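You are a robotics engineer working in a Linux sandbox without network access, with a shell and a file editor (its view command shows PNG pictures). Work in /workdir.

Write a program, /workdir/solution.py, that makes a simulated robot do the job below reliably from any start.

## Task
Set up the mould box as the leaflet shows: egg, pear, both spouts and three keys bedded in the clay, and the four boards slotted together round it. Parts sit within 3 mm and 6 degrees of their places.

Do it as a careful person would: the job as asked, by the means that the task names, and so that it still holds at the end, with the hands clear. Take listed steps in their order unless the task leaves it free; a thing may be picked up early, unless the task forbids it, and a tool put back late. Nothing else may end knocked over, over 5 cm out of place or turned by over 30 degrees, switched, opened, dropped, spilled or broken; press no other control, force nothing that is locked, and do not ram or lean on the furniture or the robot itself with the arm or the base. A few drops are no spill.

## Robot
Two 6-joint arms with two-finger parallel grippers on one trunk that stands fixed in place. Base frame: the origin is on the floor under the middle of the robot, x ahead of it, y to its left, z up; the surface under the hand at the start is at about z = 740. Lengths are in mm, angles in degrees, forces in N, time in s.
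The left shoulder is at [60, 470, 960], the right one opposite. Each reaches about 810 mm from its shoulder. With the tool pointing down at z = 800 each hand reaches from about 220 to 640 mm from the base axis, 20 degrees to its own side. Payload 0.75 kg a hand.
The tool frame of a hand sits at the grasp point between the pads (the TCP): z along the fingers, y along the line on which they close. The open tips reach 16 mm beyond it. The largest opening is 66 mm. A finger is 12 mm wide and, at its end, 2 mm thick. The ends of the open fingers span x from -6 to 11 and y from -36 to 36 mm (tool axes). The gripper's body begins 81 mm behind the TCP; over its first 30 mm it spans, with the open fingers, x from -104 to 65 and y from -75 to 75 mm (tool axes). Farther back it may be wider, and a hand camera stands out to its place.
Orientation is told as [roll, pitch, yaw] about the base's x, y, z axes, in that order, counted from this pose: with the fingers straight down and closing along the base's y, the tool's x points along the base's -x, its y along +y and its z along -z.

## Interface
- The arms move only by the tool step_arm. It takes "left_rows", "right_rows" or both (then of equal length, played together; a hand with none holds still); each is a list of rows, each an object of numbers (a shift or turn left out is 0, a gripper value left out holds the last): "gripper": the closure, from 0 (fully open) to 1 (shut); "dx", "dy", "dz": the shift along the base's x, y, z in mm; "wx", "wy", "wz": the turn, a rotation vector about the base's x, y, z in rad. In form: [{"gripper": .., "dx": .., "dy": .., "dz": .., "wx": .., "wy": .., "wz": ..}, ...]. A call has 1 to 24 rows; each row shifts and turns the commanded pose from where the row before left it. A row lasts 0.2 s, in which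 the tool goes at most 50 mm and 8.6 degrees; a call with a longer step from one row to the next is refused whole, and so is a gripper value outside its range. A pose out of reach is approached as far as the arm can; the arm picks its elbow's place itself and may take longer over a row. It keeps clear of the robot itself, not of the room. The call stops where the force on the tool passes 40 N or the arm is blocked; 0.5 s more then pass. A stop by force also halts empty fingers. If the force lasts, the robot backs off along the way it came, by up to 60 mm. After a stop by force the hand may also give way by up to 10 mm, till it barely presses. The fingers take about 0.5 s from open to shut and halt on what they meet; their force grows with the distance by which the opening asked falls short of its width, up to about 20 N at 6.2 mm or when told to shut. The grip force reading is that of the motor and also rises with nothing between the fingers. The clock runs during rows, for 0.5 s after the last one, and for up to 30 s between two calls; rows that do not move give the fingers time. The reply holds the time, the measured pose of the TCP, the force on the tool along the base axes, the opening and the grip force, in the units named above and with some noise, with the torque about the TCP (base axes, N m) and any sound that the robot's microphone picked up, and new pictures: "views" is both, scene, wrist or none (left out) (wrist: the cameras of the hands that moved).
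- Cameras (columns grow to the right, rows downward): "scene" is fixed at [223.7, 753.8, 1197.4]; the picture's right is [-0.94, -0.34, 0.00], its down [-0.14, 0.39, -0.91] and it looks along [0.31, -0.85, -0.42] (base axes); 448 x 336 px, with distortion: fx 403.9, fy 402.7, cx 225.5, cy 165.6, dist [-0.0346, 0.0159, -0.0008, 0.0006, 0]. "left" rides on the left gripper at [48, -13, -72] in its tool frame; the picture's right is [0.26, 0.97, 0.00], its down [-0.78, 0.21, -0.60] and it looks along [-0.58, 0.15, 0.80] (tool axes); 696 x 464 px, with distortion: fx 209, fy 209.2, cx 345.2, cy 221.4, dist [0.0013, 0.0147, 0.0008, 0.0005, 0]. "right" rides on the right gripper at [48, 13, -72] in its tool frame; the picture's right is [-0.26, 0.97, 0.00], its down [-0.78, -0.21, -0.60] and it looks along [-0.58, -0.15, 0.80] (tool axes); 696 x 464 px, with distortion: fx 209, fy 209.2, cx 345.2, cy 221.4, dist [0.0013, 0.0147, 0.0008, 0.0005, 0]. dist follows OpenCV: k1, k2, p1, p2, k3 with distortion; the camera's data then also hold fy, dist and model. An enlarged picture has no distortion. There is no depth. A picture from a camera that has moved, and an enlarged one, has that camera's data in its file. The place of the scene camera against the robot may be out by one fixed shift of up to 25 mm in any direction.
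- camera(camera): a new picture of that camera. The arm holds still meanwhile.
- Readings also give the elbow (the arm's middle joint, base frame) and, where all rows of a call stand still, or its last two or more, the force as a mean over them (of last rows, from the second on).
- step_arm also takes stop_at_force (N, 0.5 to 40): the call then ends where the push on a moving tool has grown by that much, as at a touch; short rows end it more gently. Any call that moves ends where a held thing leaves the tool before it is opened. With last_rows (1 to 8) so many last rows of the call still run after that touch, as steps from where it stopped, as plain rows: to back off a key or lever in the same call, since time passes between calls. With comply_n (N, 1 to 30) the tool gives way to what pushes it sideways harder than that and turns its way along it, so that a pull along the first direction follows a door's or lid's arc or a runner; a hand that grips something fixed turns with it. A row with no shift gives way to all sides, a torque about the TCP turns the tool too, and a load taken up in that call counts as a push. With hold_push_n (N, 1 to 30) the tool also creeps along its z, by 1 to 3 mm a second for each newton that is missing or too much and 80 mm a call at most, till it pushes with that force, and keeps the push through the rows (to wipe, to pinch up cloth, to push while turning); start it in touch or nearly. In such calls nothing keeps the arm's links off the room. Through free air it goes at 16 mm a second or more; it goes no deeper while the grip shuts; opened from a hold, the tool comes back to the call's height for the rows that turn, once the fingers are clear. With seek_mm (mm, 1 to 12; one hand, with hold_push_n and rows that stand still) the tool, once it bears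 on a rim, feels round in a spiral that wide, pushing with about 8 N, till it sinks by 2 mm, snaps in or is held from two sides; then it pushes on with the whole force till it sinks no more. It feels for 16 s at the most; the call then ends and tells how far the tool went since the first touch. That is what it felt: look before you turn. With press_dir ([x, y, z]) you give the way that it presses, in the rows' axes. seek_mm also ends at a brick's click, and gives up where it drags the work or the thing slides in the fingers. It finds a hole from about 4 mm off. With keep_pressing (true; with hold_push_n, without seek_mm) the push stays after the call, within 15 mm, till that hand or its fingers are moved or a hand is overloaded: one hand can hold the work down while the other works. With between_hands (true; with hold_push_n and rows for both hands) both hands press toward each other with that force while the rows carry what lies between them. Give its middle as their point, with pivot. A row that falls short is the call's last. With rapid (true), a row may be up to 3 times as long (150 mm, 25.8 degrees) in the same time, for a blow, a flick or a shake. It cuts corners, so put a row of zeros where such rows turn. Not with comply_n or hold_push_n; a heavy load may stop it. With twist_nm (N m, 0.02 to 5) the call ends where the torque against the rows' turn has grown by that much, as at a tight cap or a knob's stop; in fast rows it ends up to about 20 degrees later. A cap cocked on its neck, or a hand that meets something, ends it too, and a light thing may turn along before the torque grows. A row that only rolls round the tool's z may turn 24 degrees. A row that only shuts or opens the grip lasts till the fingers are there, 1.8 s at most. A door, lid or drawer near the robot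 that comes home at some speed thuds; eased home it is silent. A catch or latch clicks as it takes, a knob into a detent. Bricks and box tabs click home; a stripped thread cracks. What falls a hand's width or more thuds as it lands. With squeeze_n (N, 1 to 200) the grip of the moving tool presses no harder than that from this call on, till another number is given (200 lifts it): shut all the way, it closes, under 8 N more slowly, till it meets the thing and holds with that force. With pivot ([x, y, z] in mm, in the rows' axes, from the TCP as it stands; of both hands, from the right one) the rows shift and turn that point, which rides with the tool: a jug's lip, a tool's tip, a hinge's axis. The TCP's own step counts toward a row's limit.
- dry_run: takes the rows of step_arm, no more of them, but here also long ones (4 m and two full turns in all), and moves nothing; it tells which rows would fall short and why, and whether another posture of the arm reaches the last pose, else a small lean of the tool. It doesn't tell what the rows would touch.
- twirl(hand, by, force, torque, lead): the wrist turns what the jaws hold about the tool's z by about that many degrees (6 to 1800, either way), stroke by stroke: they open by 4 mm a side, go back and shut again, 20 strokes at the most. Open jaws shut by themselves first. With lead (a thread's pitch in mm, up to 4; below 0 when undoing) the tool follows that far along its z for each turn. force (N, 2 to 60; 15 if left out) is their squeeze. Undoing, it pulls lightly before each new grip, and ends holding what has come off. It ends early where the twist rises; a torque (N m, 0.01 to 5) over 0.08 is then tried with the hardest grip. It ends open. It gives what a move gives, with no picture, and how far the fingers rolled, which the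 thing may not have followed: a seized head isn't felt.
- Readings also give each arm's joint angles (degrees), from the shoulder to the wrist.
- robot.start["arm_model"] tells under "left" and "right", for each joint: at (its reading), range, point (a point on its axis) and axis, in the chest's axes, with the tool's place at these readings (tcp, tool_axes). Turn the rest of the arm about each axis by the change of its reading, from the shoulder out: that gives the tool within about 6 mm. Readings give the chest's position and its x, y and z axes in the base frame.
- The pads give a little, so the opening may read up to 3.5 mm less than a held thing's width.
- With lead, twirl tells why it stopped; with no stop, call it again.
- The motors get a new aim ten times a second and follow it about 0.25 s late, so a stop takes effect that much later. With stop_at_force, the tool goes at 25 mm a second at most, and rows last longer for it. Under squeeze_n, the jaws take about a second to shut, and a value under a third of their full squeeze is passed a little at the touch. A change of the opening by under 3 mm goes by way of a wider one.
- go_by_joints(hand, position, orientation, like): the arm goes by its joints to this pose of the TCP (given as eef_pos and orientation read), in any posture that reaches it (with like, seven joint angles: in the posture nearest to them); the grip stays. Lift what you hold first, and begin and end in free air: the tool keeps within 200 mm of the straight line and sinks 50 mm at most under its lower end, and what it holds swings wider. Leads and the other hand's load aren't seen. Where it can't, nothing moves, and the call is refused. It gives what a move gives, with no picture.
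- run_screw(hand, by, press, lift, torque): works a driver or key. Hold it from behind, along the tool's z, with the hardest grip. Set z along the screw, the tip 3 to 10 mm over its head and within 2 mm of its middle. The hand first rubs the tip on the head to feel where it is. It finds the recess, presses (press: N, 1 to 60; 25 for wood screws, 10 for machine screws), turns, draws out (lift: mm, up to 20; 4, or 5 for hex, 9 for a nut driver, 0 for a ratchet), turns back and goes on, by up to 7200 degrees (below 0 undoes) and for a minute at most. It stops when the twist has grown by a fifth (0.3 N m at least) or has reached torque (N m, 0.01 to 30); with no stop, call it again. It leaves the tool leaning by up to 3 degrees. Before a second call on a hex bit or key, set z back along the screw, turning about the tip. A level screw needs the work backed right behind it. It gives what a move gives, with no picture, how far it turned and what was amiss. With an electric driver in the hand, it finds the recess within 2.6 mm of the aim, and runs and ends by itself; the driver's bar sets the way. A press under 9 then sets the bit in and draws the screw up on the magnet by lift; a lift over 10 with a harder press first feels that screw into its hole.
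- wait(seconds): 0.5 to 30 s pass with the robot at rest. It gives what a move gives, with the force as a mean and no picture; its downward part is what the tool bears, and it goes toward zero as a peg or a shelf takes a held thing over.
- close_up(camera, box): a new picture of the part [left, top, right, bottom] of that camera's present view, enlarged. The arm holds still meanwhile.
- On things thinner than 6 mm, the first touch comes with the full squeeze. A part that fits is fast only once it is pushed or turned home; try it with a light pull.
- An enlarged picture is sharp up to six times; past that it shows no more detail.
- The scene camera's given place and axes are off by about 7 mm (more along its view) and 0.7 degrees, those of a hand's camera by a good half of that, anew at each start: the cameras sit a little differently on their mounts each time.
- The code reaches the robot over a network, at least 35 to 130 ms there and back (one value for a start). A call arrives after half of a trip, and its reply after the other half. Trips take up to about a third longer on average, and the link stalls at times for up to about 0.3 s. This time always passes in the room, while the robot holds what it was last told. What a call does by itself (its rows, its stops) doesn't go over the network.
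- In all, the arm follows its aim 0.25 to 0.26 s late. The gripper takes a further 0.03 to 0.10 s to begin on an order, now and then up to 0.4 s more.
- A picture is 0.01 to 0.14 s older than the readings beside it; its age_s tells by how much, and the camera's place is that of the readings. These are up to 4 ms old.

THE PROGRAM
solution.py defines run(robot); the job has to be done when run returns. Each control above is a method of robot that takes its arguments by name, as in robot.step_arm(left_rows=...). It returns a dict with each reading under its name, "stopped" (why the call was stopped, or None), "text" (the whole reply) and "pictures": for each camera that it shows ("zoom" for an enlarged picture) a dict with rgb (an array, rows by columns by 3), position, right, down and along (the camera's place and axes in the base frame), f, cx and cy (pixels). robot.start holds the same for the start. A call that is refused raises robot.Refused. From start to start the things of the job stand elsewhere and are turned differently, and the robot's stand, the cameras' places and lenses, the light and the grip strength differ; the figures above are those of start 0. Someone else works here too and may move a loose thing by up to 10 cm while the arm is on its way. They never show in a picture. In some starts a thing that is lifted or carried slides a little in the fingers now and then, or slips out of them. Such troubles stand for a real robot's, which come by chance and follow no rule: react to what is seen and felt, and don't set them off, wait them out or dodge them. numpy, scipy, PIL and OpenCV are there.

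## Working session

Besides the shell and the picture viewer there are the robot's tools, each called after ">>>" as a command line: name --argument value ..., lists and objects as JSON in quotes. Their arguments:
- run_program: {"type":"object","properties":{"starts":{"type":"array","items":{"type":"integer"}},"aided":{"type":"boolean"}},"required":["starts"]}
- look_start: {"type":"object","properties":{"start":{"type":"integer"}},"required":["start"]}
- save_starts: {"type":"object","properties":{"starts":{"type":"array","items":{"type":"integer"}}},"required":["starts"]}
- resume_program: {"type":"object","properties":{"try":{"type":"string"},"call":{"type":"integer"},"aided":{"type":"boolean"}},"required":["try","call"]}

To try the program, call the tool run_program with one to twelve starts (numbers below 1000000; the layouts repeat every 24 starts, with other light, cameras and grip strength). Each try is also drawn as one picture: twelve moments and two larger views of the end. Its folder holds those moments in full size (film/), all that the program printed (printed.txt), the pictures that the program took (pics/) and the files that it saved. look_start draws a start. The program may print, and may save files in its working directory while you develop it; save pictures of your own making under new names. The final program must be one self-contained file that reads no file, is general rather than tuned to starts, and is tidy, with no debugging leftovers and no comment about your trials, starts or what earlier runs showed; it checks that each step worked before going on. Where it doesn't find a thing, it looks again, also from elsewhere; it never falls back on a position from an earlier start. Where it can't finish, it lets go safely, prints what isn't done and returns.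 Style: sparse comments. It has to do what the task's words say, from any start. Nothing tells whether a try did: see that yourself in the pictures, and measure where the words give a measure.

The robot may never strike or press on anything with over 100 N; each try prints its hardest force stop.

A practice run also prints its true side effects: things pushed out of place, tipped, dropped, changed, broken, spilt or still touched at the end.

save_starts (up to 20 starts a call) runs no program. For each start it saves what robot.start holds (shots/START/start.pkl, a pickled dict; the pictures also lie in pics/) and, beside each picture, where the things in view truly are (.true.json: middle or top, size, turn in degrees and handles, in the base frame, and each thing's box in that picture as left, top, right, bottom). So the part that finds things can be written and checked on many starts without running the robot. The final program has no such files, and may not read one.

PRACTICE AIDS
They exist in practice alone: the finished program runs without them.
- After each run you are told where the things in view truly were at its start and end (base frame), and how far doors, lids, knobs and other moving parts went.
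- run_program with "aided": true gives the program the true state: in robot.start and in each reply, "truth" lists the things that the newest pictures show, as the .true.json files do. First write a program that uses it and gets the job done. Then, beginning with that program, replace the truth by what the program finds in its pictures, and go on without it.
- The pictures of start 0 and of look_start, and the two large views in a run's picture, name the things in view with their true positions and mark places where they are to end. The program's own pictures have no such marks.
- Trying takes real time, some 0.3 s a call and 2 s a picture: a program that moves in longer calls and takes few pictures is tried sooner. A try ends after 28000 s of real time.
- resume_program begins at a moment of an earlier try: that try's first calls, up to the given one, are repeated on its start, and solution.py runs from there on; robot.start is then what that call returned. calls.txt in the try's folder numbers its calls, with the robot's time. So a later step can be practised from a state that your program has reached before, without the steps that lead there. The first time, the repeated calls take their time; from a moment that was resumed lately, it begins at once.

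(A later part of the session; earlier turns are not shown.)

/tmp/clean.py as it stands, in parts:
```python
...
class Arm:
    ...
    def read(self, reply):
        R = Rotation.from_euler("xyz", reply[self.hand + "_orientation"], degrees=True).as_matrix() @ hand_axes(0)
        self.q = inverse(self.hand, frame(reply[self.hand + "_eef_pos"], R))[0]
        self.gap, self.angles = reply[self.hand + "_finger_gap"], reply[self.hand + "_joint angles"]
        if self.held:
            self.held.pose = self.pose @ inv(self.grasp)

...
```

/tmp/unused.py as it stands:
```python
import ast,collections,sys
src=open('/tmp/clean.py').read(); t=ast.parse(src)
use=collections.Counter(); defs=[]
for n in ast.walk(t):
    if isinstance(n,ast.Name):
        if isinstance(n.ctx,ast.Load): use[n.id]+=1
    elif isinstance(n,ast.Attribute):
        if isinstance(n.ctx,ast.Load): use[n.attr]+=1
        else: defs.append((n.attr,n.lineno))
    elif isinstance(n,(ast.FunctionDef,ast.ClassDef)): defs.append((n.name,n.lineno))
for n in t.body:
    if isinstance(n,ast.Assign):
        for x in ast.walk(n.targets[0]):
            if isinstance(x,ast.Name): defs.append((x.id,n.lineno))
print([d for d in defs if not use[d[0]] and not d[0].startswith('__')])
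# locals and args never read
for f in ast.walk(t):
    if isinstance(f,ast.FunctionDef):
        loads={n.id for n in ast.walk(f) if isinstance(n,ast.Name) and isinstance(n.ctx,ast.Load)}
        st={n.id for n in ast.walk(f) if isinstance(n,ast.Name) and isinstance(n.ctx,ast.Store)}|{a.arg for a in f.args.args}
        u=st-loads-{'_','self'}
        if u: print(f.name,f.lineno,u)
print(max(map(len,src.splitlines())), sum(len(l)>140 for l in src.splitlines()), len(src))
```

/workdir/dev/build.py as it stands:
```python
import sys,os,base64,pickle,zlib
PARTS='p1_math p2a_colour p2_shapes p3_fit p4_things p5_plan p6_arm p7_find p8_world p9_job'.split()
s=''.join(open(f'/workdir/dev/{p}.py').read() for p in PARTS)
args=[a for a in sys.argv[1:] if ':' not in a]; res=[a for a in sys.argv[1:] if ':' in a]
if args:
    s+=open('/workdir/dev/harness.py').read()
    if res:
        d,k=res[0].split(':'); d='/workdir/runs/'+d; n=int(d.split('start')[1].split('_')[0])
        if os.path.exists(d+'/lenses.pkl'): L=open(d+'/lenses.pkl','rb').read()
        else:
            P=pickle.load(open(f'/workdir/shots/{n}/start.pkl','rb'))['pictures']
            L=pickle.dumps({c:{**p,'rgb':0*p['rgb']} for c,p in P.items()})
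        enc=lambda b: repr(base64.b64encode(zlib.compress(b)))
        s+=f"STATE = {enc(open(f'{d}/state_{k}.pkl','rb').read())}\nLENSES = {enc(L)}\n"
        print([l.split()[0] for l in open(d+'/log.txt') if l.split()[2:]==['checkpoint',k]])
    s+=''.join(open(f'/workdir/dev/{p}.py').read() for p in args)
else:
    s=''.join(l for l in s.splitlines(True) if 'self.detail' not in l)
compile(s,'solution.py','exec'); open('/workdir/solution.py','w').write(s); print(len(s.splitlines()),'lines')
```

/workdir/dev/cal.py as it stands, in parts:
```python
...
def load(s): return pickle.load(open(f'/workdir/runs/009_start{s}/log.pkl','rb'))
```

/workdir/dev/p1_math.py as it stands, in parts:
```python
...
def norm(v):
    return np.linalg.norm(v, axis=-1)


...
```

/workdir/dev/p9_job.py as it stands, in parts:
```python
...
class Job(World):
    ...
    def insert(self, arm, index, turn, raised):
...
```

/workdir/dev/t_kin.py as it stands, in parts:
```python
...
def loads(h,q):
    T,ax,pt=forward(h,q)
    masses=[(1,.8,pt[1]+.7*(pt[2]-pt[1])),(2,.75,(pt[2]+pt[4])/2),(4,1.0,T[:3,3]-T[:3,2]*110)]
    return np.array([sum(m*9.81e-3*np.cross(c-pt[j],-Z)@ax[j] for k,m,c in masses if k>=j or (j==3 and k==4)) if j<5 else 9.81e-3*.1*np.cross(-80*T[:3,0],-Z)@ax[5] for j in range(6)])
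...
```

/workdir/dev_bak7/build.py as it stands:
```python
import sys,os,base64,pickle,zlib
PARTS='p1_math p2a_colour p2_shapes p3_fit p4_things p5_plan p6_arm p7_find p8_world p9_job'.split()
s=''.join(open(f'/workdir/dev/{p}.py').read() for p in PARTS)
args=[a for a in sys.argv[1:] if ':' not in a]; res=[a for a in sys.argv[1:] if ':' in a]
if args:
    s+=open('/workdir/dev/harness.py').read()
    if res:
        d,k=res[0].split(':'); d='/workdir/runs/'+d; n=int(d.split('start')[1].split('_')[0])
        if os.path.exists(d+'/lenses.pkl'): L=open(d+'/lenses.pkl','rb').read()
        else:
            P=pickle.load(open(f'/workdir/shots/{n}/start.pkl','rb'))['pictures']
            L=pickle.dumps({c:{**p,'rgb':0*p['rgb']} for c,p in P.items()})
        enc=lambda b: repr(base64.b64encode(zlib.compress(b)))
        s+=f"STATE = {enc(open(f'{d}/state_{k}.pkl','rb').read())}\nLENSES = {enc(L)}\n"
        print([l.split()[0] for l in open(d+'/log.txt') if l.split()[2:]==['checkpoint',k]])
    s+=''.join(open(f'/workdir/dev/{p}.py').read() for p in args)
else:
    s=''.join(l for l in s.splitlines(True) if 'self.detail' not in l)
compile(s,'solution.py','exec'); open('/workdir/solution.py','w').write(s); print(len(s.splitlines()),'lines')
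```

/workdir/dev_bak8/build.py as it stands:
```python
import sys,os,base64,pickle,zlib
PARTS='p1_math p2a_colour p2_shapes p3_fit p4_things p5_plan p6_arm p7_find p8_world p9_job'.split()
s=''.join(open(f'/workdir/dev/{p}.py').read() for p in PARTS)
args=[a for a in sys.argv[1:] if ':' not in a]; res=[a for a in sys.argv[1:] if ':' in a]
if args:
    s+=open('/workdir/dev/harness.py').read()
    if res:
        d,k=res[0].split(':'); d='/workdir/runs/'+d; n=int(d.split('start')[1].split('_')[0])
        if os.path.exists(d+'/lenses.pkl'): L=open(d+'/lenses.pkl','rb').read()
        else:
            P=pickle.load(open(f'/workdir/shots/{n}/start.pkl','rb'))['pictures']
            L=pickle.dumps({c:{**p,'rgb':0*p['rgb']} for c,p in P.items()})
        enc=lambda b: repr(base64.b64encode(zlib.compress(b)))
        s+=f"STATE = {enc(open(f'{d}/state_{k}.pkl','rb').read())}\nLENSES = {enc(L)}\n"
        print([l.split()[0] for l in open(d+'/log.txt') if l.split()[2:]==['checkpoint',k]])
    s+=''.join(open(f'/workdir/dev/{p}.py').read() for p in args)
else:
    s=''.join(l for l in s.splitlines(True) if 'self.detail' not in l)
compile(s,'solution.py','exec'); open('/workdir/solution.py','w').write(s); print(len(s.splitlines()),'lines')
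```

```bash
cd /workdir; ./L 041_start168 "TROUBLE|INJECT|hunt |plan |set |lower" 300 99999 175 | awk '{k=$3; if(k=="lower"){n++; if(n%3!=1) next} print}' | head -60
```

```text
304 525 set 4 key True 0.96 off [0.5 0.5 0.5] turn 2.86 2
304 525 === plan 5 key right cost 0.03 1 at [ 504. -314.9 767.6] lean 0 to -111 camx 48
329 570 lower True miss ([0.1, -0.6, -0.1], (0.27602442452480996)) [-0.1 0.2 0. ] [-0. -0.1 0.5] F [0.9 0.1 4.4]
335 575 set 5 key True 0.95 off [ 1. -0.7 0.1] turn 1.18 2
335 575 === plan 6 key left cost 5.95 1 at [638.2 105.1 768.7] lean 35 to -36 camx 144
362 617 set 6 key True 0.86 off [-0.5 0.2 0.5] turn 2.03 2
366 622 set 0 egg True 0.95 off [-0.5 -0.3 1.3] turn 1.39 2
367 622 set 1 pear True 0.91 off [-0.5 -0.3 1.5] turn 4.09 2
368 622 set 3 spout True 0.90 off [-0.6 3.2 -1. ] turn 1.02 2
369 622 set 2 spout True 0.96 off [-1. -0.1 0.1] turn 1.36 2
370 622 set 6 key True 0.97 off [-0.6 -0.3 0.8] turn 3.45 2
371 622 set 5 key True 0.98 off [ 0. -1.1 0.7] turn 1.88 2
372 622 set 4 key True 0.91 off [-0.3 0. 0.5] turn 1.97 2
372 622 === plan 7 long left cost 3.84 1 at [462.4 255.6 819.5] lean 35 to -119 camx -119
381 642 INJECT drop long at [521. 53.8 867.6] from mould 13 16
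384 645 TROUBLE injected
388 648 hunt first long
391 651 hunt long 2 0.83 1263.58 [524.6 68.6 814.1] y [-1.0, 0.05, 0.0] z [0.02, 0.25, 0.97] truth [[381.0, 290.0, 788.0], 0), [529.0, 67.0, 814.0], 15)]
391 651 === plan 7 long left cost 19.04 23 at [375.2 287.4 824. ] lean 0 to 0 camx 61
408 691 === plan 7 long right cost 13.92 25 at [303.5 136.6 773.7] lean 34 to 90 camx 90
435 752 lower False miss ([-1.1, -0.5, -1.6], (0.31551605079928463)) [ 1.3 -1. -2.7] [ 1.6 0.5 -1.6] [1.4 1.4 0.1] [ 1.7 1.4 -3.2] [ 2.6 2.6 -2.7] [-0.1 3.7 4.5] [-2.5 3.2 9.3
462 791 TROUBLE the long doesn't go into its place
472 813 lower True miss None [ 0. -0.2 -0.1] [-1.4 2.1 3.4] F [-3.1 -1.3 3.3]
481 824 set 2 spout True 0.98 off [-0.2 0.8 -0.5] turn 0.81 2
486 835 set 3 spout True 0.95 off [-1.2 0.9 -0.1] turn 1.24 2
486 835 === plan 7 long right cost 15.95 25 at [ 504.5 -272.5 776.8] lean 34 to 120 camx -60
550 947 lower False miss ([0. , 0.6, 1. ], (0.5801596921094928)) [-0.3 0.7 0.7] [ 1.5 -2.3 -4.8] [0.1 0.5 0.1] [ 1. 0.6 -2.9] [ 1.4 1.8 -2.5] [-0.9 2.8 5.6] [-3.9 3.3 10.4] F 
551 950 TROUBLE the long doesn't go into its place
571 988 set 2 spout True 0.88 off [-1.2 -0.1 -0.3] turn 1.13 2
576 999 set 3 spout True 0.83 off [-0.2 1.8 -0.3] turn 0.98 2
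576 999 === plan 7 long right cost 14.11 26 at [318.4 -60.1 773.7] lean 34 to 120 camx 120
612 1060 lower False miss ([-0.1, 0.2, -0.8], (0.2128514694569673)) [ 0.4 -0.1 -1.2] [ 0.4 0.2 -0.1] [ 0.8 0.1 -0.5] [ 2. 0.8 -3.5] [ 2.4 3. -2.1] [-0.7 3.1 4.4] [-3.9 3.1 9.3
626 1081 TROUBLE the long doesn't go into its place
645 1119 set 2 spout True 0.90 off [-1.3 0.4 0. ] turn 1.25 2
649 1122 set 3 spout True 0.95 off [-0.9 0.7 -0.4] turn 0.55 2
649 1122 === plan 7 long right cost 14.62 25 at [ 455.3 -300.1 773.7] lean 34 to 90 camx 90
674 1174 lower False miss ([0.3, -0.6, -1.2], (0.2581742154839971)) [-0. 0.8 -0.3] [-0.3 0.8 0.1] [-0.5 0.7 0.7] [-0.1 0.2 -2.8] [ 0.9 3. -1.3] [-0.8 2.7 4.2] [-4.1 3.2 8.5] F
706 1224 TROUBLE the long doesn't go into its place
715 1243 lower True miss None [0.2 2.9 0.4] [0.1 3.3 3.3] F [-3.1 0.1 2.7]
724 1256 set 2 spout True 0.95 off [-0.2 1.4 -0.8] turn 0.93 2
729 1266 set 3 spout True 0.94 off [-1. 0.7 -0.2] turn 1.05 2
729 1266 === plan 7 long right cost 17.84 25 at [ 457.7 -296.9 776.8] lean 34 to 90 camx -90
784 1362 lower False miss ([-0.1, -0.3, -0.5], (0.14791829875958873)) [-0. 0.4 1.3] [0.2 0.5 1. ] [ 0.2 -0. -0.1] [ 2. 2.1 -2.2] [ 1.9 2. -1.7] [0.5 2.7 5. ] [-2.3 2.8 9.9] F 
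785 1365 TROUBLE the long doesn't go into its place
803 1395 set 2 spout True 0.98 off [-0.7 0.9 -1. ] turn 1.17 2
807 1398 set 3 spout True 0.96 off [-0.4 0.8 -0.5] turn 1.21 2
807 1398 === plan 7 long right cost 15.95 26 at [315.6 -47.6 776.8] lean 34 to 120 camx -60
836 1446 set 7 long True 0.79 off [-1.6 -0.1 0. ] turn 0.59 2
836 1446 === plan 8 long left cost 16.42 26 at [524.3 60.4 852.2] lean 28 to -93 camx -93
840 1460 TROUBLE the long is not where it was
844 1463 hunt first long
847 1467 hunt long 2 0.83 1747.72 [577. 62.9 757.3] y [-0.27, 0.02, -0.96] z [0.96, -0.05, -0.27] truth [[517.0, 13.0, 798.0], 0), [582.0, 61.0, 755.0], 106)]
847 1467 === plan 8 long left cost 51.99 26 at [602.2 147.9 766. ] lean 14 to -2 camx 177
857 1495 INJECT drop long at [456.3 328.2 925.6] from mould 15 26
860 1498 TROUBLE injected
864 1502 hunt first long
867 1505 hunt long 2 0.90 1632.04 [472.9 388.5 746.3] y [-0.01, -0.0, -1.0] z [-0.09, 1.0, -0.0] truth [[517.0, 13.0, 798.0], 0), [479.0, 387.0, 744.0], 90)]
867 1505 === plan 8 long left cost 24.55 24 at [556.3 425.9 757.8] lean 44 to -85 camx 95
882 1548 lower True miss None [1.1 0.9 0.8] [1.2 1. 4.6] F [-3.3 3.7 5.4]
885 1553 === plan 8 long left cost 0.13 1 at [306.8 200.2 815.5] lean 7 to 150 camx 150
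```

```bash
cd /workdir; python3 dev/build.py; cp solution.py /tmp/clean.py; python3 /tmp/unused.py; wc solution.py; grep -n "detail\|log(\|overlay" solution.py | head; python3 -c "import ast;ast.parse(open('solution.py').read())"; head -20 solution.py
```

```text
2288 lines
[('run', 2280)]
139 0 114889
  2288  14478 114889 solution.py
164:    r, g, b = np.moveaxis(np.log(np.maximum(rgb, 0) + 8) + 0.2 * (rgb / 255)**4, -1, 0)
504:        merit = np.log(total + 0.1) @ weight - 0.5 * (((steps + self.shift) / sigma)**2).sum(1)
1171:            found.append(((0.1 + ground) * np.exp(-np.log(share)**2 / 2), middle))
"""Sets up the mould box: beds egg, pear, spouts and keys in the clay, then slots the four boards together round it.

Things are found by fitting their outlines to the pictures. The arms are calibrated against the mould,
each load is measured over its place before it goes down, and each is looked at again once it is let go."""

import collections
import contextlib
import functools
import itertools

import cv2
import numpy as np
from scipy.optimize import least_squares
from scipy.spatial import ConvexHull
from scipy.spatial.transform import Rotation

DEG = np.pi / 180
X, Y, Z = np.eye(3)
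HANDS = ("left", "right")
TABLE = 740.0
```

>>> run_program --starts '[170,171,172,173,174,175,176,177,178,179]' --aided false

```text
start 170: the program ran to its end; ended at 944 s after 557 calls; force stops 0; side effects: none; picture: runs/042_start170/film.png
truly, at the start (base frame, mm): mould board middle [465.0, 6.0, 763.0], turned 12.0 degrees; clay egg middle [687.0, -168.0, 759.0], turned -143.0 degrees; pouring spout middle [461.0, -236.0, 774.0], turned -91.0 degrees; clay pear middle [375.0, -275.0, 757.0], turned -17.0 degrees; pouring spout middle [458.0, -346.0, 774.0], turned -91.0 degrees; mould key middle [667.0, -228.0, 753.0], turned -159.0 degrees; mould key middle [588.0, -257.0, 753.0], turned 42.0 degrees; mould key middle [261.0, -313.0, 753.0], turned -96.0 degrees; long board middle [538.0, 304.0, 788.0], turned -117.0 degrees; short board middle [579.0, 283.0, 788.0], turned -117.0 degrees; long board middle [620.0, 262.0, 788.0], turned -117.0 degrees; short board middle [661.0, 241.0, 788.0], turned -117.0 degrees; model rest middle [447.0, -260.0, 755.0], turned -91.0 degrees; key block middle [538.0, -233.0, 748.0], turned -97.0 degrees; board rack middle [600.0, 273.0, 754.0], turned -117.0 degrees
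truly, at the end (base frame, mm): mould board middle [465.0, 6.0, 763.0], turned 12.0 degrees; clay egg middle [435.0, 2.0, 786.0], turned 15.0 degrees; pouring spout middle [427.0, 43.0, 785.0], turned 12.0 degrees; clay pear middle [495.0, 13.0, 787.0], turned 13.0 degrees; pouring spout middle [485.0, 56.0, 785.0], turned 13.0 degrees; mould key middle [456.0, 49.0, 790.0], turned 170.0 degrees; long board middle [451.0, 67.0, 798.0], turned 13.0 degrees; short board middle [537.0, 22.0, 798.0], turned -77.0 degrees; long board middle [479.0, -56.0, 798.0], turned -167.0 degrees; short board middle [393.0, -11.0, 798.0], turned 103.0 degrees
The mould box is set up.

start 171: the program ran to its end; ended at 854 s after 469 calls; force stops 0; side effects: none; picture: runs/042_start171/film.png
truly, at the start (base frame, mm): mould board middle [523.0, 16.0, 763.0], turned -95.0 degrees; clay egg middle [636.0, -209.0, 759.0], turned -148.0 degrees; pouring spout middle [467.0, -211.0, 774.0], turned -82.0 degrees; clay pear middle [353.0, 61.0, 757.0], turned 64.0 degrees; pouring spout middle [483.0, -320.0, 774.0], turned -82.0 degrees; mould key middle [660.0, -344.0, 753.0], turned -142.0 degrees; mould key middle [411.0, -428.0, 753.0], turned 162.0 degrees; mould key middle [295.0, -254.0, 753.0], turned -18.0 degrees; long board middle [440.0, 298.0, 788.0], turned -104.0 degrees; short board middle [485.0, 286.0, 788.0], turned -104.0 degrees; long board middle [529.0, 275.0, 788.0], turned -104.0 degrees; short board middle [574.0, 264.0, 788.0], turned -104.0 degrees; model rest middle [457.0, -238.0, 755.0], turned -82.0 degrees; board rack middle [507.0, 281.0, 754.0], turned -104.0 degrees; key block middle [555.0, -235.0, 748.0], turned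 -90.0 degrees
truly, at the end (base frame, mm): mould board middle [481.0, 30.0, 763.0], turned -95.0 degrees; clay egg middle [486.0, 59.0, 786.0], turned -95.0 degrees; pouring spout middle [529.0, 56.0, 785.0], turned -94.0 degrees; clay pear middle [479.0, 0.0, 786.0], turned -96.0 degrees; pouring spout middle [524.0, -4.0, 785.0], turned -94.0 degrees; mould key middle [525.0, 26.0, 790.0], turned -136.0 degrees; mould key middle [433.0, -21.0, 790.0], turned 155.0 degrees; mould key middle [442.0, 87.0, 790.0], turned 123.0 degrees; long board middle [544.0, 24.0, 798.0], turned 85.0 degrees; short board middle [475.0, -43.0, 798.0], turned -5.0 degrees; long board middle [419.0, 36.0, 798.0], turned -95.0 degrees; short board middle [488.0, 102.0, 798.0], turned -5.0 degrees
The mould box is set up.

start 172: the program ran to its end; ended at 815 s after 487 calls; force stops 0; side effects: none; picture: runs/042_start172/film.png
truly, at the start (base frame, mm): mould board middle [516.0, -65.0, 763.0], turned 83.0 degrees; clay egg middle [629.0, -329.0, 759.0], turned 156.0 degrees; pouring spout middle [464.0, -295.0, 774.0], turned -90.0 degrees; clay pear middle [529.0, -450.0, 757.0], turned 7.0 degrees; pouring spout middle [464.0, -405.0, 774.0], turned -90.0 degrees; mould key middle [338.0, -123.0, 753.0], turned 55.0 degrees; mould key middle [258.0, -224.0, 753.0], turned -42.0 degrees; mould key middle [348.0, -477.0, 753.0], turned 171.0 degrees; long board middle [450.0, 259.0, 788.0], turned -125.0 degrees; short board middle [488.0, 232.0, 788.0], turned -125.0 degrees; long board middle [526.0, 206.0, 788.0], turned -125.0 degrees; short board middle [564.0, 180.0, 788.0], turned -125.0 degrees; model rest middle [450.0, -320.0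, 755.0], turned -90.0 degrees; key block middle [555.0, -285.0, 748.0], turned -90.0 degrees; board rack middle [507.0, 219.0, 754.0], turned -125.0 degrees
truly, at the end (base frame, mm): mould board middle [470.0, -62.0, 763.0], turned 81.0 degrees; clay egg middle [463.0, -91.0, 786.0], turned 81.0 degrees; pouring spout middle [421.0, -85.0, 785.0], turned 81.0 degrees; clay pear middle [474.0, -32.0, 786.0], turned 81.0 degrees; pouring spout middle [432.0, -26.0, 785.0], turned 81.0 degrees; mould key middle [426.0, -55.0, 790.0], turned 19.0 degrees; mould key middle [522.0, -16.0, 790.0], turned -71.0 degrees; long board middle [408.0, -52.0, 798.0], turned -99.0 degrees; short board middle [481.0, 11.0, 798.0], turned -8.0 degrees; long board middle [533.0, -71.0, 798.0], turned -99.0 degrees; short board middle [459.0, -134.0, 798.0], turned 171.0 degrees; model rest middle [448.0, -320.0, 755.0], turned -90.0 degrees
The mould box is set up.

start 173: the program ran to its end; ended at 875 s after 493 calls; force stops 0; side effects: none; picture: runs/042_start173/film.png
truly, at the start (base frame, mm): mould board middle [513.0, 1.0, 763.0], turned -89.0 degrees; clay egg middle [409.0, -338.0, 759.0], turned -12.0 degrees; pouring spout middle [471.0, -222.0, 774.0], turned -84.0 degrees; clay pear middle [411.0, -448.0, 757.0], turned 41.0 degrees; pouring spout middle [482.0, -331.0, 774.0], turned -84.0 degrees; mould key middle [347.0, -75.0, 753.0], turned 60.0 degrees; mould key middle [623.0, -151.0, 753.0], turned 101.0 degrees; mould key middle [547.0, -345.0, 749.0], turned -175.0 degrees; long board middle [400.0, 237.0, 788.0], turned -77.0 degrees; short board middle [445.0, 247.0, 788.0], turned -77.0 degrees; long board middle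 [490.0, 257.0, 788.0], turned -77.0 degrees; short board middle [535.0, 267.0, 788.0], turned -77.0 degrees; board rack middle [468.0, 252.0, 754.0], turned -77.0 degrees; model rest middle [460.0, -248.0, 755.0], turned -84.0 degrees; key block middle [551.0, -204.0, 748.0], turned -88.0 degrees
truly, at the end (base frame, mm): mould board middle [459.0, 43.0, 763.0], turned -90.0 degrees; clay egg middle [462.0, 73.0, 786.0], turned -90.0 degrees; pouring spout middle [503.0, 73.0, 785.0], turned -89.0 degrees; clay pear middle [460.0, 13.0, 786.0], turned -90.0 degrees; pouring spout middle [504.0, 13.0, 785.0], turned -90.0 degrees; mould key middle [415.0, -11.0, 790.0], turned -71.0 degrees; mould key middle [503.0, 44.0, 790.0], turned 112.0 degrees; mould key middle [415.0, 98.0, 790.0], turned -102.0 degrees; long board middle [522.0, 44.0, 798.0], turned -90.0 degrees; short board middle [459.0, -30.0, 798.0], turned 0.0 degrees; long board middle [396.0, 44.0, 798.0], turned -90.0 degrees; short board middle [460.0, 116.0, 798.0], turned 180.0 degrees
Trying again: the long is not where it was
The mould box is set up.

start 174: the program ran to its end; ended at 774 s after 475 calls; force stops 0; side effects: none; picture: runs/042_start174/film.png
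truly, at the start (base frame, mm): mould board middle [570.0, 29.0, 763.0], turned 177.0 degrees; clay egg middle [626.0, -271.0, 759.0], turned -96.0 degrees; pouring spout middle [478.0, -216.0, 774.0], turned -87.0 degrees; clay pear middle [355.0, -207.0, 757.0], turned 146.0 degrees; pouring spout middle [483.0, -326.0, 774.0], turned -87.0 degrees; mould key middle [623.0, -181.0, 753.0], turned -171.0 degrees; mould key middle [419.0, -435.0, 753.0], turned -175.0 degrees; mould key middle [388.0, -315.0, 753.0], turned 55.0 degrees; long board middle [474.0, 271.0, 788.0], turned -96.0 degrees; short board middle [520.0, 266.0, 788.0], turned -96.0 degrees; long board middle [566.0, 261.0, 788.0], turned -96.0 degrees; short board middle [611.0, 256.0, 788.0], turned -96.0 degrees; model rest middle [466.0, -242.0, 755.0], turned -87.0 degrees; key block middle [555.0, -235.0, 748.0], turned -90.0 degrees; board rack middle [543.0, 263.0, 754.0], turned -96.0 degrees
truly, at the end (base frame, mm): mould board middle [448.0, 41.0, 763.0], turned 171.0 degrees; clay egg middle [477.0, 34.0, 786.0], turned 171.0 degrees; pouring spout middle [411.0, 4.0, 785.0], turned 171.0 degrees; clay pear middle [418.0, 46.0, 786.0], turned 171.0 degrees; pouring spout middle [470.0, -7.0, 785.0], turned 171.0 degrees; mould key middle [401.0, 94.0, 790.0], turned -150.0 degrees; mould key middle [508.0, 76.0, 790.0], turned -48.0 degrees; mould key middle [441.0, -3.0, 790.0], turned -127.0 degrees; long board middle [438.0, -21.0, 798.0], turned -9.0 degrees; short board middle [376.0, 53.0, 798.0], turned -99.0 degrees; long board middle [458.0, 104.0, 798.0], turned -9.0 degrees; short board middle [520.0, 30.0, 798.0], turned -99.0 degrees
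The mould box is set up.

start 175: the program ran to its end; ended at 815 s after 487 calls; force stops 0; side effects: none; picture: runs/042_start175/film.png
truly, at the start (base frame, mm): mould board middle [471.0, -107.0, 763.0], turned -90.0 degrees; clay egg middle [645.0, -321.0, 759.0], turned -40.0 degrees; pouring spout middle [444.0, -342.0, 774.0], turned -89.0 degrees; clay pear middle [375.0, -241.0, 757.0], turned 171.0 degrees; pouring spout middle [446.0, -452.0, 774.0], turned -89.0 degrees; mould key middle [627.0, 85.0, 753.0], turned -116.0 degrees; mould key middle [676.0, -207.0, 753.0], turned -95.0 degrees; mould key middle [625.0, -184.0, 753.0], turned -124.0 degrees; long board middle [345.0, 173.0, 788.0], turned -93.0 degrees; short board middle [391.0, 171.0, 788.0], turned -93.0 degrees; long board middle [437.0, 168.0, 788.0], turned -93.0 degrees; short board middle [483.0, 166.0, 788.0], turned -93.0 degrees; model rest middle [431.0, -367.0, 755.0], turned -89.0 degrees; key block middle [555.0, -335.0, 748.0], turned -90.0 degrees; board rack middle [414.0, 170.0, 754.0], turned -93.0 degrees
truly, at the end (base frame, mm): mould board middle [471.0, -107.0, 763.0], turned -90.0 degrees; clay egg middle [474.0, -77.0, 786.0], turned -90.0 degrees; pouring spout middle [516.0, -77.0, 785.0], turned -90.0 degrees; clay pear middle [471.0, -137.0, 786.0], turned -100.0 degrees; pouring spout middle [515.0, -138.0, 785.0], turned -90.0 degrees; mould key middle [428.0, -53.0, 790.0], turned -65.0 degrees; mould key middle [515.0, -108.0, 790.0], turned -103.0 degrees; long board middle [534.0, -107.0, 798.0], turned -91.0 degrees; short board middle [470.0, -180.0, 798.0], turned 0.0 degrees; long board middle [408.0, -106.0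, 798.0], turned -90.0 degrees; short board middle [471.0, -33.0, 798.0], turned 0.0 degrees; model rest middle [430.0, -367.0, 755.0], turned -89.0 degrees
The mould box is set up.

start 176: the program ran to its end; ended at 844 s after 508 calls; force stops 0; side effects: none; picture: runs/042_start176/film.png
truly, at the start (base frame, mm): mould board middle [348.0, 45.0, 763.0], turned 102.0 degrees; clay egg middle [421.0, -189.0, 759.0], turned 116.0 degrees; pouring spout middle [526.0, -199.0, 774.0], turned -86.0 degrees; clay pear middle [621.0, -312.0, 757.0], turned -121.0 degrees; pouring spout middle [534.0, -309.0, 774.0], turned -86.0 degrees; mould key middle [688.0, -228.0, 753.0], turned -16.0 degrees; mould key middle [673.0, -184.0, 753.0], turned 137.0 degrees; mould key middle [376.0, -135.0, 753.0], turned -153.0 degrees; long board middle [576.0, 296.0, 788.0], turned -127.0 degrees; short board middle [613.0, 269.0, 788.0], turned -127.0 degrees; long board middle [650.0, 241.0, 788.0], turned -127.0 degrees; short board middle [687.0, 214.0, 788.0], turned -127.0 degrees; model rest middle [514.0, -225.0, 755.0], turned -86.0 degrees; key block middle [605.0, -185.0, 748.0], turned -90.0 degrees
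truly, at the end (base frame, mm): mould board middle [348.0, 45.0, 763.0], turned 102.0 degrees; clay egg middle [351.0, 15.0, 786.0], turned 101.0 degrees; pouring spout middle [298.0, 65.0, 785.0], turned 101.0 degrees; clay pear middle [342.0, 74.0, 786.0], turned 102.0 degrees; pouring spout middle [311.0, 7.0, 785.0], turned 102.0 degrees; mould key middle [380.0, 106.0, 790.0], turned 21.0 degrees; mould key middle [305.0, 36.0, 790.0], turned 15.0 degrees; long board middle [410.0, 56.0, 798.0], turned 102.0 degrees; short board middle [333.0, 116.0, 798.0], turned -168.0 degrees; long board middle [287.0, 31.0, 798.0], turned -78.0 degrees; short board middle [364.0, -28.0, 798.0], turned -168.0 degrees
The mould box is set up.

start 177: the program ran to its end; ended at 1018 s after 562 calls; force stops 0; side effects: none; picture: runs/042_start177/film.png
truly, at the start (base frame, mm): mould board middle [520.0, -3.0, 763.0], turned -96.0 degrees; clay egg middle [487.0, -439.0, 759.0], turned -144.0 degrees; pouring spout middle [468.0, -246.0, 774.0], turned -91.0 degrees; clay pear middle [359.0, -204.0, 757.0], turned -121.0 degrees; pouring spout middle [465.0, -356.0, 774.0], turned -91.0 degrees; mould key middle [540.0, -378.0, 749.0], turned -177.0 degrees; mould key middle [336.0, -5.0, 753.0], turned -164.0 degrees; mould key middle [616.0, -187.0, 753.0], turned 89.0 degrees; long board middle [463.0, 306.0, 788.0], turned -122.0 degrees; short board middle [502.0, 281.0, 788.0], turned -122.0 degrees; long board middle [541.0, 257.0, 788.0], turned -122.0 degrees; short board middle [580.0, 233.0, 788.0], turned -122.0 degrees; board rack middle [521.0, 269.0, 754.0], turned -122.0 degrees; model rest middle [454.0, -271.0, 755.0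], turned -91.0 degrees; key block middle [542.0, -238.0, 748.0], turned -85.0 degrees
truly, at the end (base frame, mm): mould board middle [473.0, 7.0, 763.0], turned -94.0 degrees; clay egg middle [478.0, 36.0, 786.0], turned -94.0 degrees; pouring spout middle [519.0, 33.0, 785.0], turned -94.0 degrees; clay pear middle [471.0, -23.0, 786.0], turned -94.0 degrees; pouring spout middle [515.0, -27.0, 785.0], turned -94.0 degrees; mould key middle [433.0, 64.0, 790.0], turned 163.0 degrees; mould key middle [516.0, 3.0, 790.0], turned 99.0 degrees; long board middle [536.0, 2.0, 798.0], turned -94.0 degrees; short board middle [467.0, -66.0, 798.0], turned 176.0 degrees; long board middle [410.0, 12.0, 798.0], turned -94.0 degrees; short board middle [478.0, 80.0, 798.0], turned 175.0 degrees
The mould box is set up.

start 178: the program ran to its end; ended at 1503 s after 887 calls; force stops 0; side effects: none; picture: runs/042_start178/film.png
truly, at the start (base frame, mm): mould board middle [499.0, 65.0, 763.0], turned -94.0 degrees; clay egg middle [356.0, -278.0, 759.0], turned -102.0 degrees; pouring spout middle [473.0, -225.0, 774.0], turned -87.0 degrees; clay pear middle [326.0, 0.0, 757.0], turned -103.0 degrees; pouring spout middle [480.0, -335.0, 774.0], turned -87.0 degrees; mould key middle [637.0, -73.0, 753.0], turned -26.0 degrees; mould key middle [487.0, -93.0, 753.0], turned 158.0 degrees; mould key middle [649.0, 116.0, 753.0], turned 19.0 degrees; long board middle [514.0, 284.0, 788.0], turned -58.0 degrees; short board middle [553.0, 308.0, 788.0], turned -58.0 degrees; long board middle [592.0, 332.0, 788.0], turned -58.0 degrees; short board middle [631.0, 357.0, 788.0], turned -58.0 degrees; model rest middle [461.0, -251.0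, 755.0], turned -87.0 degrees; key block middle [555.0, -185.0, 748.0], turned -90.0 degrees
truly, at the end (base frame, mm): mould board middle [499.0, 64.0, 763.0], turned -94.0 degrees; clay egg middle [503.0, 94.0, 786.0], turned -93.0 degrees; pouring spout middle [541.0, 32.0, 785.0], turned -93.0 degrees; clay pear middle [497.0, 34.0, 786.0], turned -94.0 degrees; pouring spout middle [545.0, 91.0, 785.0], turned -94.0 degrees; mould key middle [459.0, 121.0, 790.0], turned -14.0 degrees; mould key middle [451.0, 13.0, 790.0], turned 115.0 degrees; mould key middle [542.0, 61.0, 790.0], turned -6.0 degrees; long board middle [436.0, 70.0, 798.0], turned -94.0 degrees; short board middle [494.0, -8.0, 798.0], turned -4.0 degrees; long board middle [562.0, 61.0, 798.0], turned 86.0 degrees; short board middle [504.0, 138.0, 798.0], turned -4.0 degrees
Trying again: something is in the right hand's way
Trying again: the long doesn't go into its place
Trying again: the long doesn't go into its place
The mould box is set up.

start 179: the program ran to its end; ended at 962 s after 543 calls; force stops 0; side effects: none; picture: runs/042_start179/film.png
truly, at the start (base frame, mm): mould board middle [514.0, 20.0, 763.0], turned -96.0 degrees; clay egg middle [382.0, -379.0, 759.0], turned -142.0 degrees; pouring spout middle [472.0, -232.0, 774.0], turned -90.0 degrees; clay pear middle [371.0, -229.0, 757.0], turned 108.0 degrees; pouring spout middle [471.0, -342.0, 774.0], turned -90.0 degrees; mould key middle [621.0, -149.0, 753.0], turned 81.0 degrees; mould key middle [692.0, -286.0, 753.0], turned -135.0 degrees; mould key middle [364.0, 28.0, 753.0], turned -113.0 degrees; long board middle [471.0, 297.0, 788.0], turned -93.0 degrees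; short board middle [517.0, 295.0, 788.0], turned -93.0 degrees; long board middle [563.0, 292.0, 788.0], turned -93.0 degrees; short board middle [609.0, 290.0, 788.0], turned -93.0 degrees; board rack middle [540.0, 294.0, 754.0], turned -93.0 degrees; model rest middle [458.0, -257.0, 755.0], turned -90.0 degrees; key block middle [555.0, -235.0, 748.0], turned -90.0 degrees
truly, at the end (base frame, mm): mould board middle [418.0, 30.0, 763.0], turned -94.0 degrees; clay egg middle [423.0, 60.0, 786.0], turned -95.0 degrees; pouring spout middle [461.0, -3.0, 785.0], turned 86.0 degrees; clay pear middle [417.0, 0.0, 786.0], turned -94.0 degrees; pouring spout middle [464.0, 57.0, 785.0], turned -94.0 degrees; mould key middle [371.0, -20.0, 790.0], turned 95.0 degrees; mould key middle [378.0, 87.0, 790.0], turned -77.0 degrees; mould key middle [462.0, 27.0, 790.0], turned -130.0 degrees; long board middle [481.0, 26.0, 798.0], turned -94.0 degrees; short board middle [413.0, -42.0, 798.0], turned -4.0 degrees; long board middle [356.0, 36.0, 798.0], turned -94.0 degrees; short board middle [424.0, 103.0, 798.0], turned -4.0 degrees
Trying again: the right arm stopped: stopped in row 10 (right hand): the held thing left the tool; the commanded pose is now the measured one
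Trying again: no hand can take the key
The mould box is set up.
```

```bash
cd /workdir; ls runs/042_start179 runs/042_start179/film; cat runs/042_start179/printed.txt | cut -c1-200; ls *.py
```

```text
runs/042_start179:
calls.txt
film
film.png
pics
printed.txt
solution.py

runs/042_start179/film:
00_0s.png
01_38s.png
02_76s.png
03_118s.png
04_174s.png
05_245s.png
06_304s.png
07_426s.png
08_586s.png
09_727s.png
10_852s.png
11_962s.png
Trying again: the right arm stopped: stopped in row 10 (right hand): the held thing left the tool; the commanded pose is now the measured one
Trying again: no hand can take the key
The mould box is set up.
grid.py
pics.py
solution.py
tab.py
```

View /workdir/runs/042_start179/film.png

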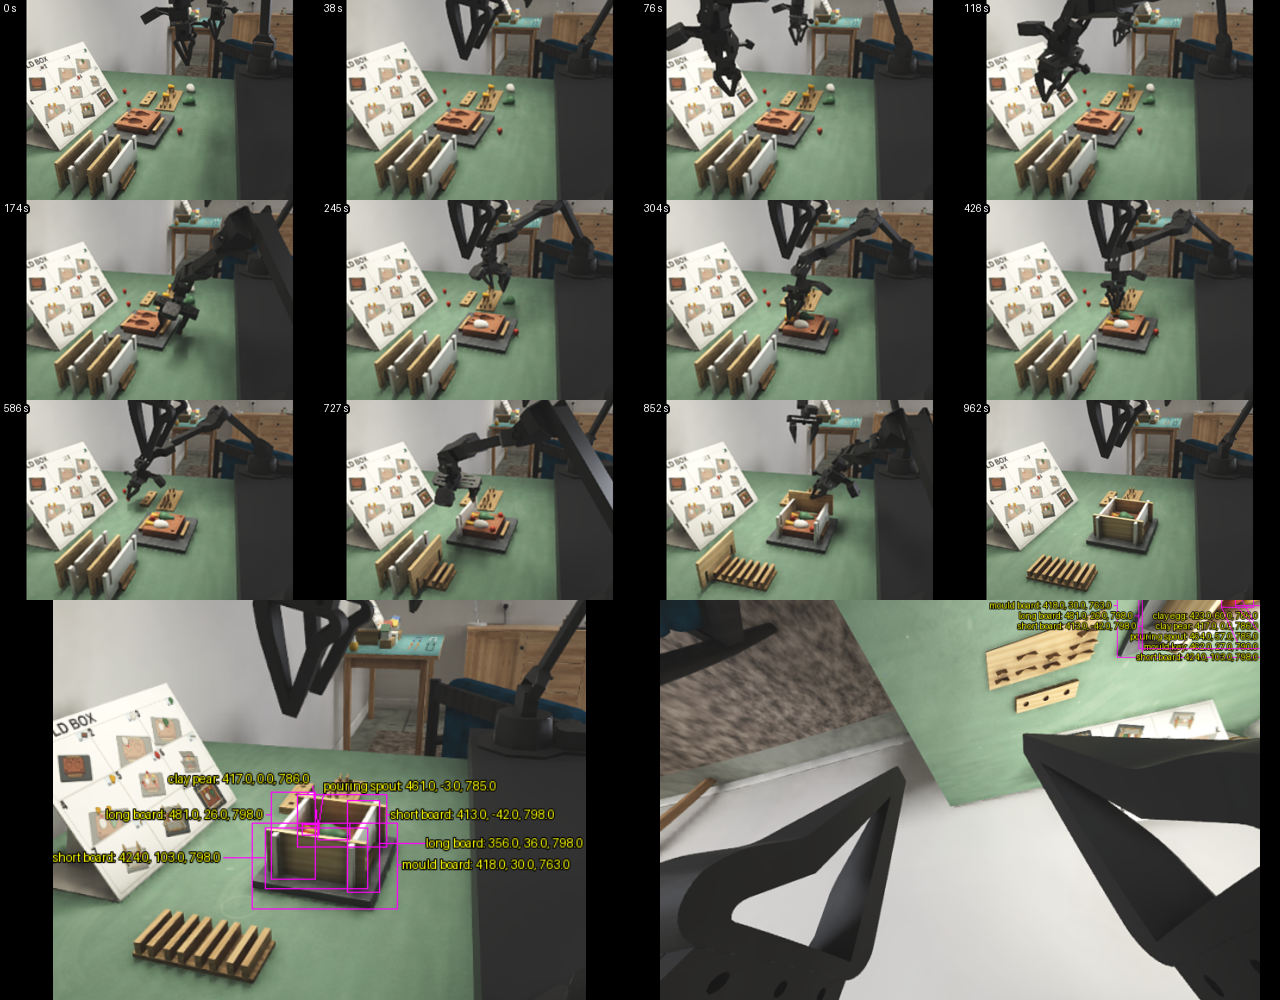

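```bash
cd /workdir; cat > /tmp/last.py <<'E'
import sys,json,glob,cv2,numpy as np,os
sys.path.insert(0,'/workdir')
run=sys.argv[1]; ends=json.loads(sys.argv[2]); tiles=[]
for s,(x,y) in ends.items():
    d=f'/workdir/runs/{run}_start{s}/pics'
    best=None
    for f in sorted(glob.glob(d+'/*_left.png')+glob.glob(d+'/*_right.png'),key=lambda f:int(os.path.basename(f).split('_')[0]))[::-1][:6]:
        J=json.load(open(f[:-3]+'json')); p=np.array([x,y,790.])-J['position']
        c=np.array([p@J['right'],p@J['down'],p@J['along']])
        if c[2]>0 and -p[2]/np.linalg.norm(p)>0.85 and np.linalg.norm(p)<360:
            best=f,J,c; break
    f,J,c=best; im=cv2.imread(f); u,v=c[:2]/c[2]*J['f']+[J['cx'],J['cy']]; r=int(125*J['f']/c[2])
    t=cv2.resize(cv2.getRectSubPix(im,(2*r,2*r),(u,v)),(380,380),interpolation=cv2.INTER_CUBIC)
    cv2.putText(t,s+' '+os.path.basename(f),(4,18),0,.55,(0,255,255),2); tiles.append(t)
while len(tiles)%4: tiles.append(0*tiles[0])
cv2.imwrite('/workdir/v/a.png',np.vstack([np.hstack(tiles[i:i+4]) for i in range(0,len(tiles),4)]))
E
python3 /tmp/last.py 042 '{"170":[465,6],"171":[481,30],"172":[470,-62],"173":[459,43],"174":[448,41],"175":[471,-107],"176":[348,45],"177":[473,7],"178":[499,64],"179":[418,30]}'
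cat > /tmp/off.py <<'E'
import numpy as np,sys
P={'e':[(-30,3,786)],'p':[(30,1,786)],'s':[(-30,44,786),(30,44,786)],'k':[(0,44,790),(54,-44,790),(-54,-44,790)],'L':[(0,63.25,798),(0,-63.25,798)],'S':[(73.25,0,798),(-73.25,0,798)]}
for line in sys.stdin:
    name,m,*rest=line.split(';'); x,y,a=map(float,m.split()); c,s=np.cos(np.radians(a)),np.sin(np.radians(a)); out=[]
    for r in rest:
        k,*v=r.split(); v=list(map(float,v)); d=np.array([c*(v[0]-x)+s*(v[1]-y),-s*(v[0]-x)+c*(v[1]-y),v[2]])
        out.append((k,min(np.linalg.norm(d-p) for p in P[k])))
    print(name,len(out),'max %.1f'%max(o for _,o in out),' '.join('%s%.1f'%o for o in out))
E
python3 /tmp/off.py <<'E'
170;465 6 12;e 435 2 786;s 427 43 785;p 495 13 787;s 485 56 785;k 456 49 790;L 451 67 798;S 537 22 798;L 479 -56 798;S 393 -11 798
171;481 30 -95;e 486 59 786;s 529 56 785;p 479 0 786;s 524 -4 785;k 525 26 790;k 433 -21 790;k 442 87 790;L 544 24 798;S 475 -43 798;L 419 36 798;S 488 102 798
172;470 -62 81;e 463 -91 786;s 421 -85 785;p 474 -32 786;s 432 -26 785;k 426 -55 790;k 522 -16 790;L 408 -52 798;S 481 11 798;L 533 -71 798;S 459 -134 798
173;459 43 -90;e 462 73 786;s 503 73 785;p 460 13 786;s 504 13 785;k 415 -11 790;k 503 44 790;k 415 98 790;L 522 44 798;S 459 -30 798;L 396 44 798;S 460 116 798
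174;448 41 171;e 477 34 786;s 411 4 785;p 418 46 786;s 470 -7 785;k 401 94 790;k 508 76 790;k 441 -3 790;L 438 -21 798;S 376 53 798;L 458 104 798;S 520 30 798
175;471 -107 -90;e 474 -77 786;s 516 -77 785;p 471 -137 786;s 515 -138 785;k 428 -53 790;k 515 -108 790;L 534 -107 798;S 470 -180 798;L 408 -106 798;S 471 -33 798
176;348 45 102;e 351 15 786;s 298 65 785;p 342 74 786;s 311 7 785;k 380 106 790;k 305 36 790;L 410 56 798;S 333 116 798;L 287 31 798;S 364 -28 798
177;473 7 -94;e 478 36 786;s 519 33 785;p 471 -23 786;s 515 -27 785;k 433 64 790;k 516 3 790;L 536 2 798;S 467 -66 798;L 410 12 798;S 478 80 798
178;499 64 -94;e 503 94 786;s 541 32 785;p 497 34 786;s 545 91 785;k 459 121 790;k 451 13 790;k 542 61 790;L 436 70 798;S 494 -8 798;L 562 61 798;S 504 138 798
179;418 30 -94;e 423 60 786;s 461 -3 785;p 417 0 786;s 464 57 785;k 371 -20 790;k 378 87 790;k 462 27 790;L 481 26 798;S 413 -42 798;L 356 36 798;S 424 103 798
E
```

```text
170 9 max 1.8 e0.7 s1.1 p1.3 s1.3 k0.2 L1.2 S0.8 L0.9 S1.8
171 11 max 2.1 e0.9 s1.8 p0.4 s2.1 k0.2 k1.2 k0.6 L0.5 S0.4 L1.1 S1.2
172 10 max 1.4 e0.7 s1.3 p0.4 s1.4 k0.6 k0.5 L0.5 S0.8 L1.0 S0.6
173 11 max 1.4 e0.0 s1.0 p0.0 s1.4 k0.0 k1.0 k1.0 L1.0 S0.2 L1.0 S1.0
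174 11 max 2.1 e0.7 s2.1 p1.3 s1.3 k1.2 k0.2 k0.6 L0.5 S0.6 L0.5 S0.6
175 10 max 1.4 e0.0 s1.4 p1.0 s1.4 k1.0 k1.0 L0.2 S1.0 L1.0 S0.8
176 10 max 2.2 e0.3 s1.3 p1.2 s1.1 k1.0 k0.2 L2.2 S0.7 L1.2 S1.6
177 10 max 1.4 e0.7 s1.3 p0.9 s1.4 k0.1 k1.3 L0.6 S0.9 L0.6 S0.1
178 11 max 1.6 e1.1 s1.4 p0.9 s1.0 k0.1 k0.4 k0.9 L1.6 S1.1 L1.4 S0.9
179 11 max 1.9 e0.3 s1.6 p0.1 s1.0 k1.0 k0.1 k0.1 L0.4 S1.1 L1.9 S0.9
```

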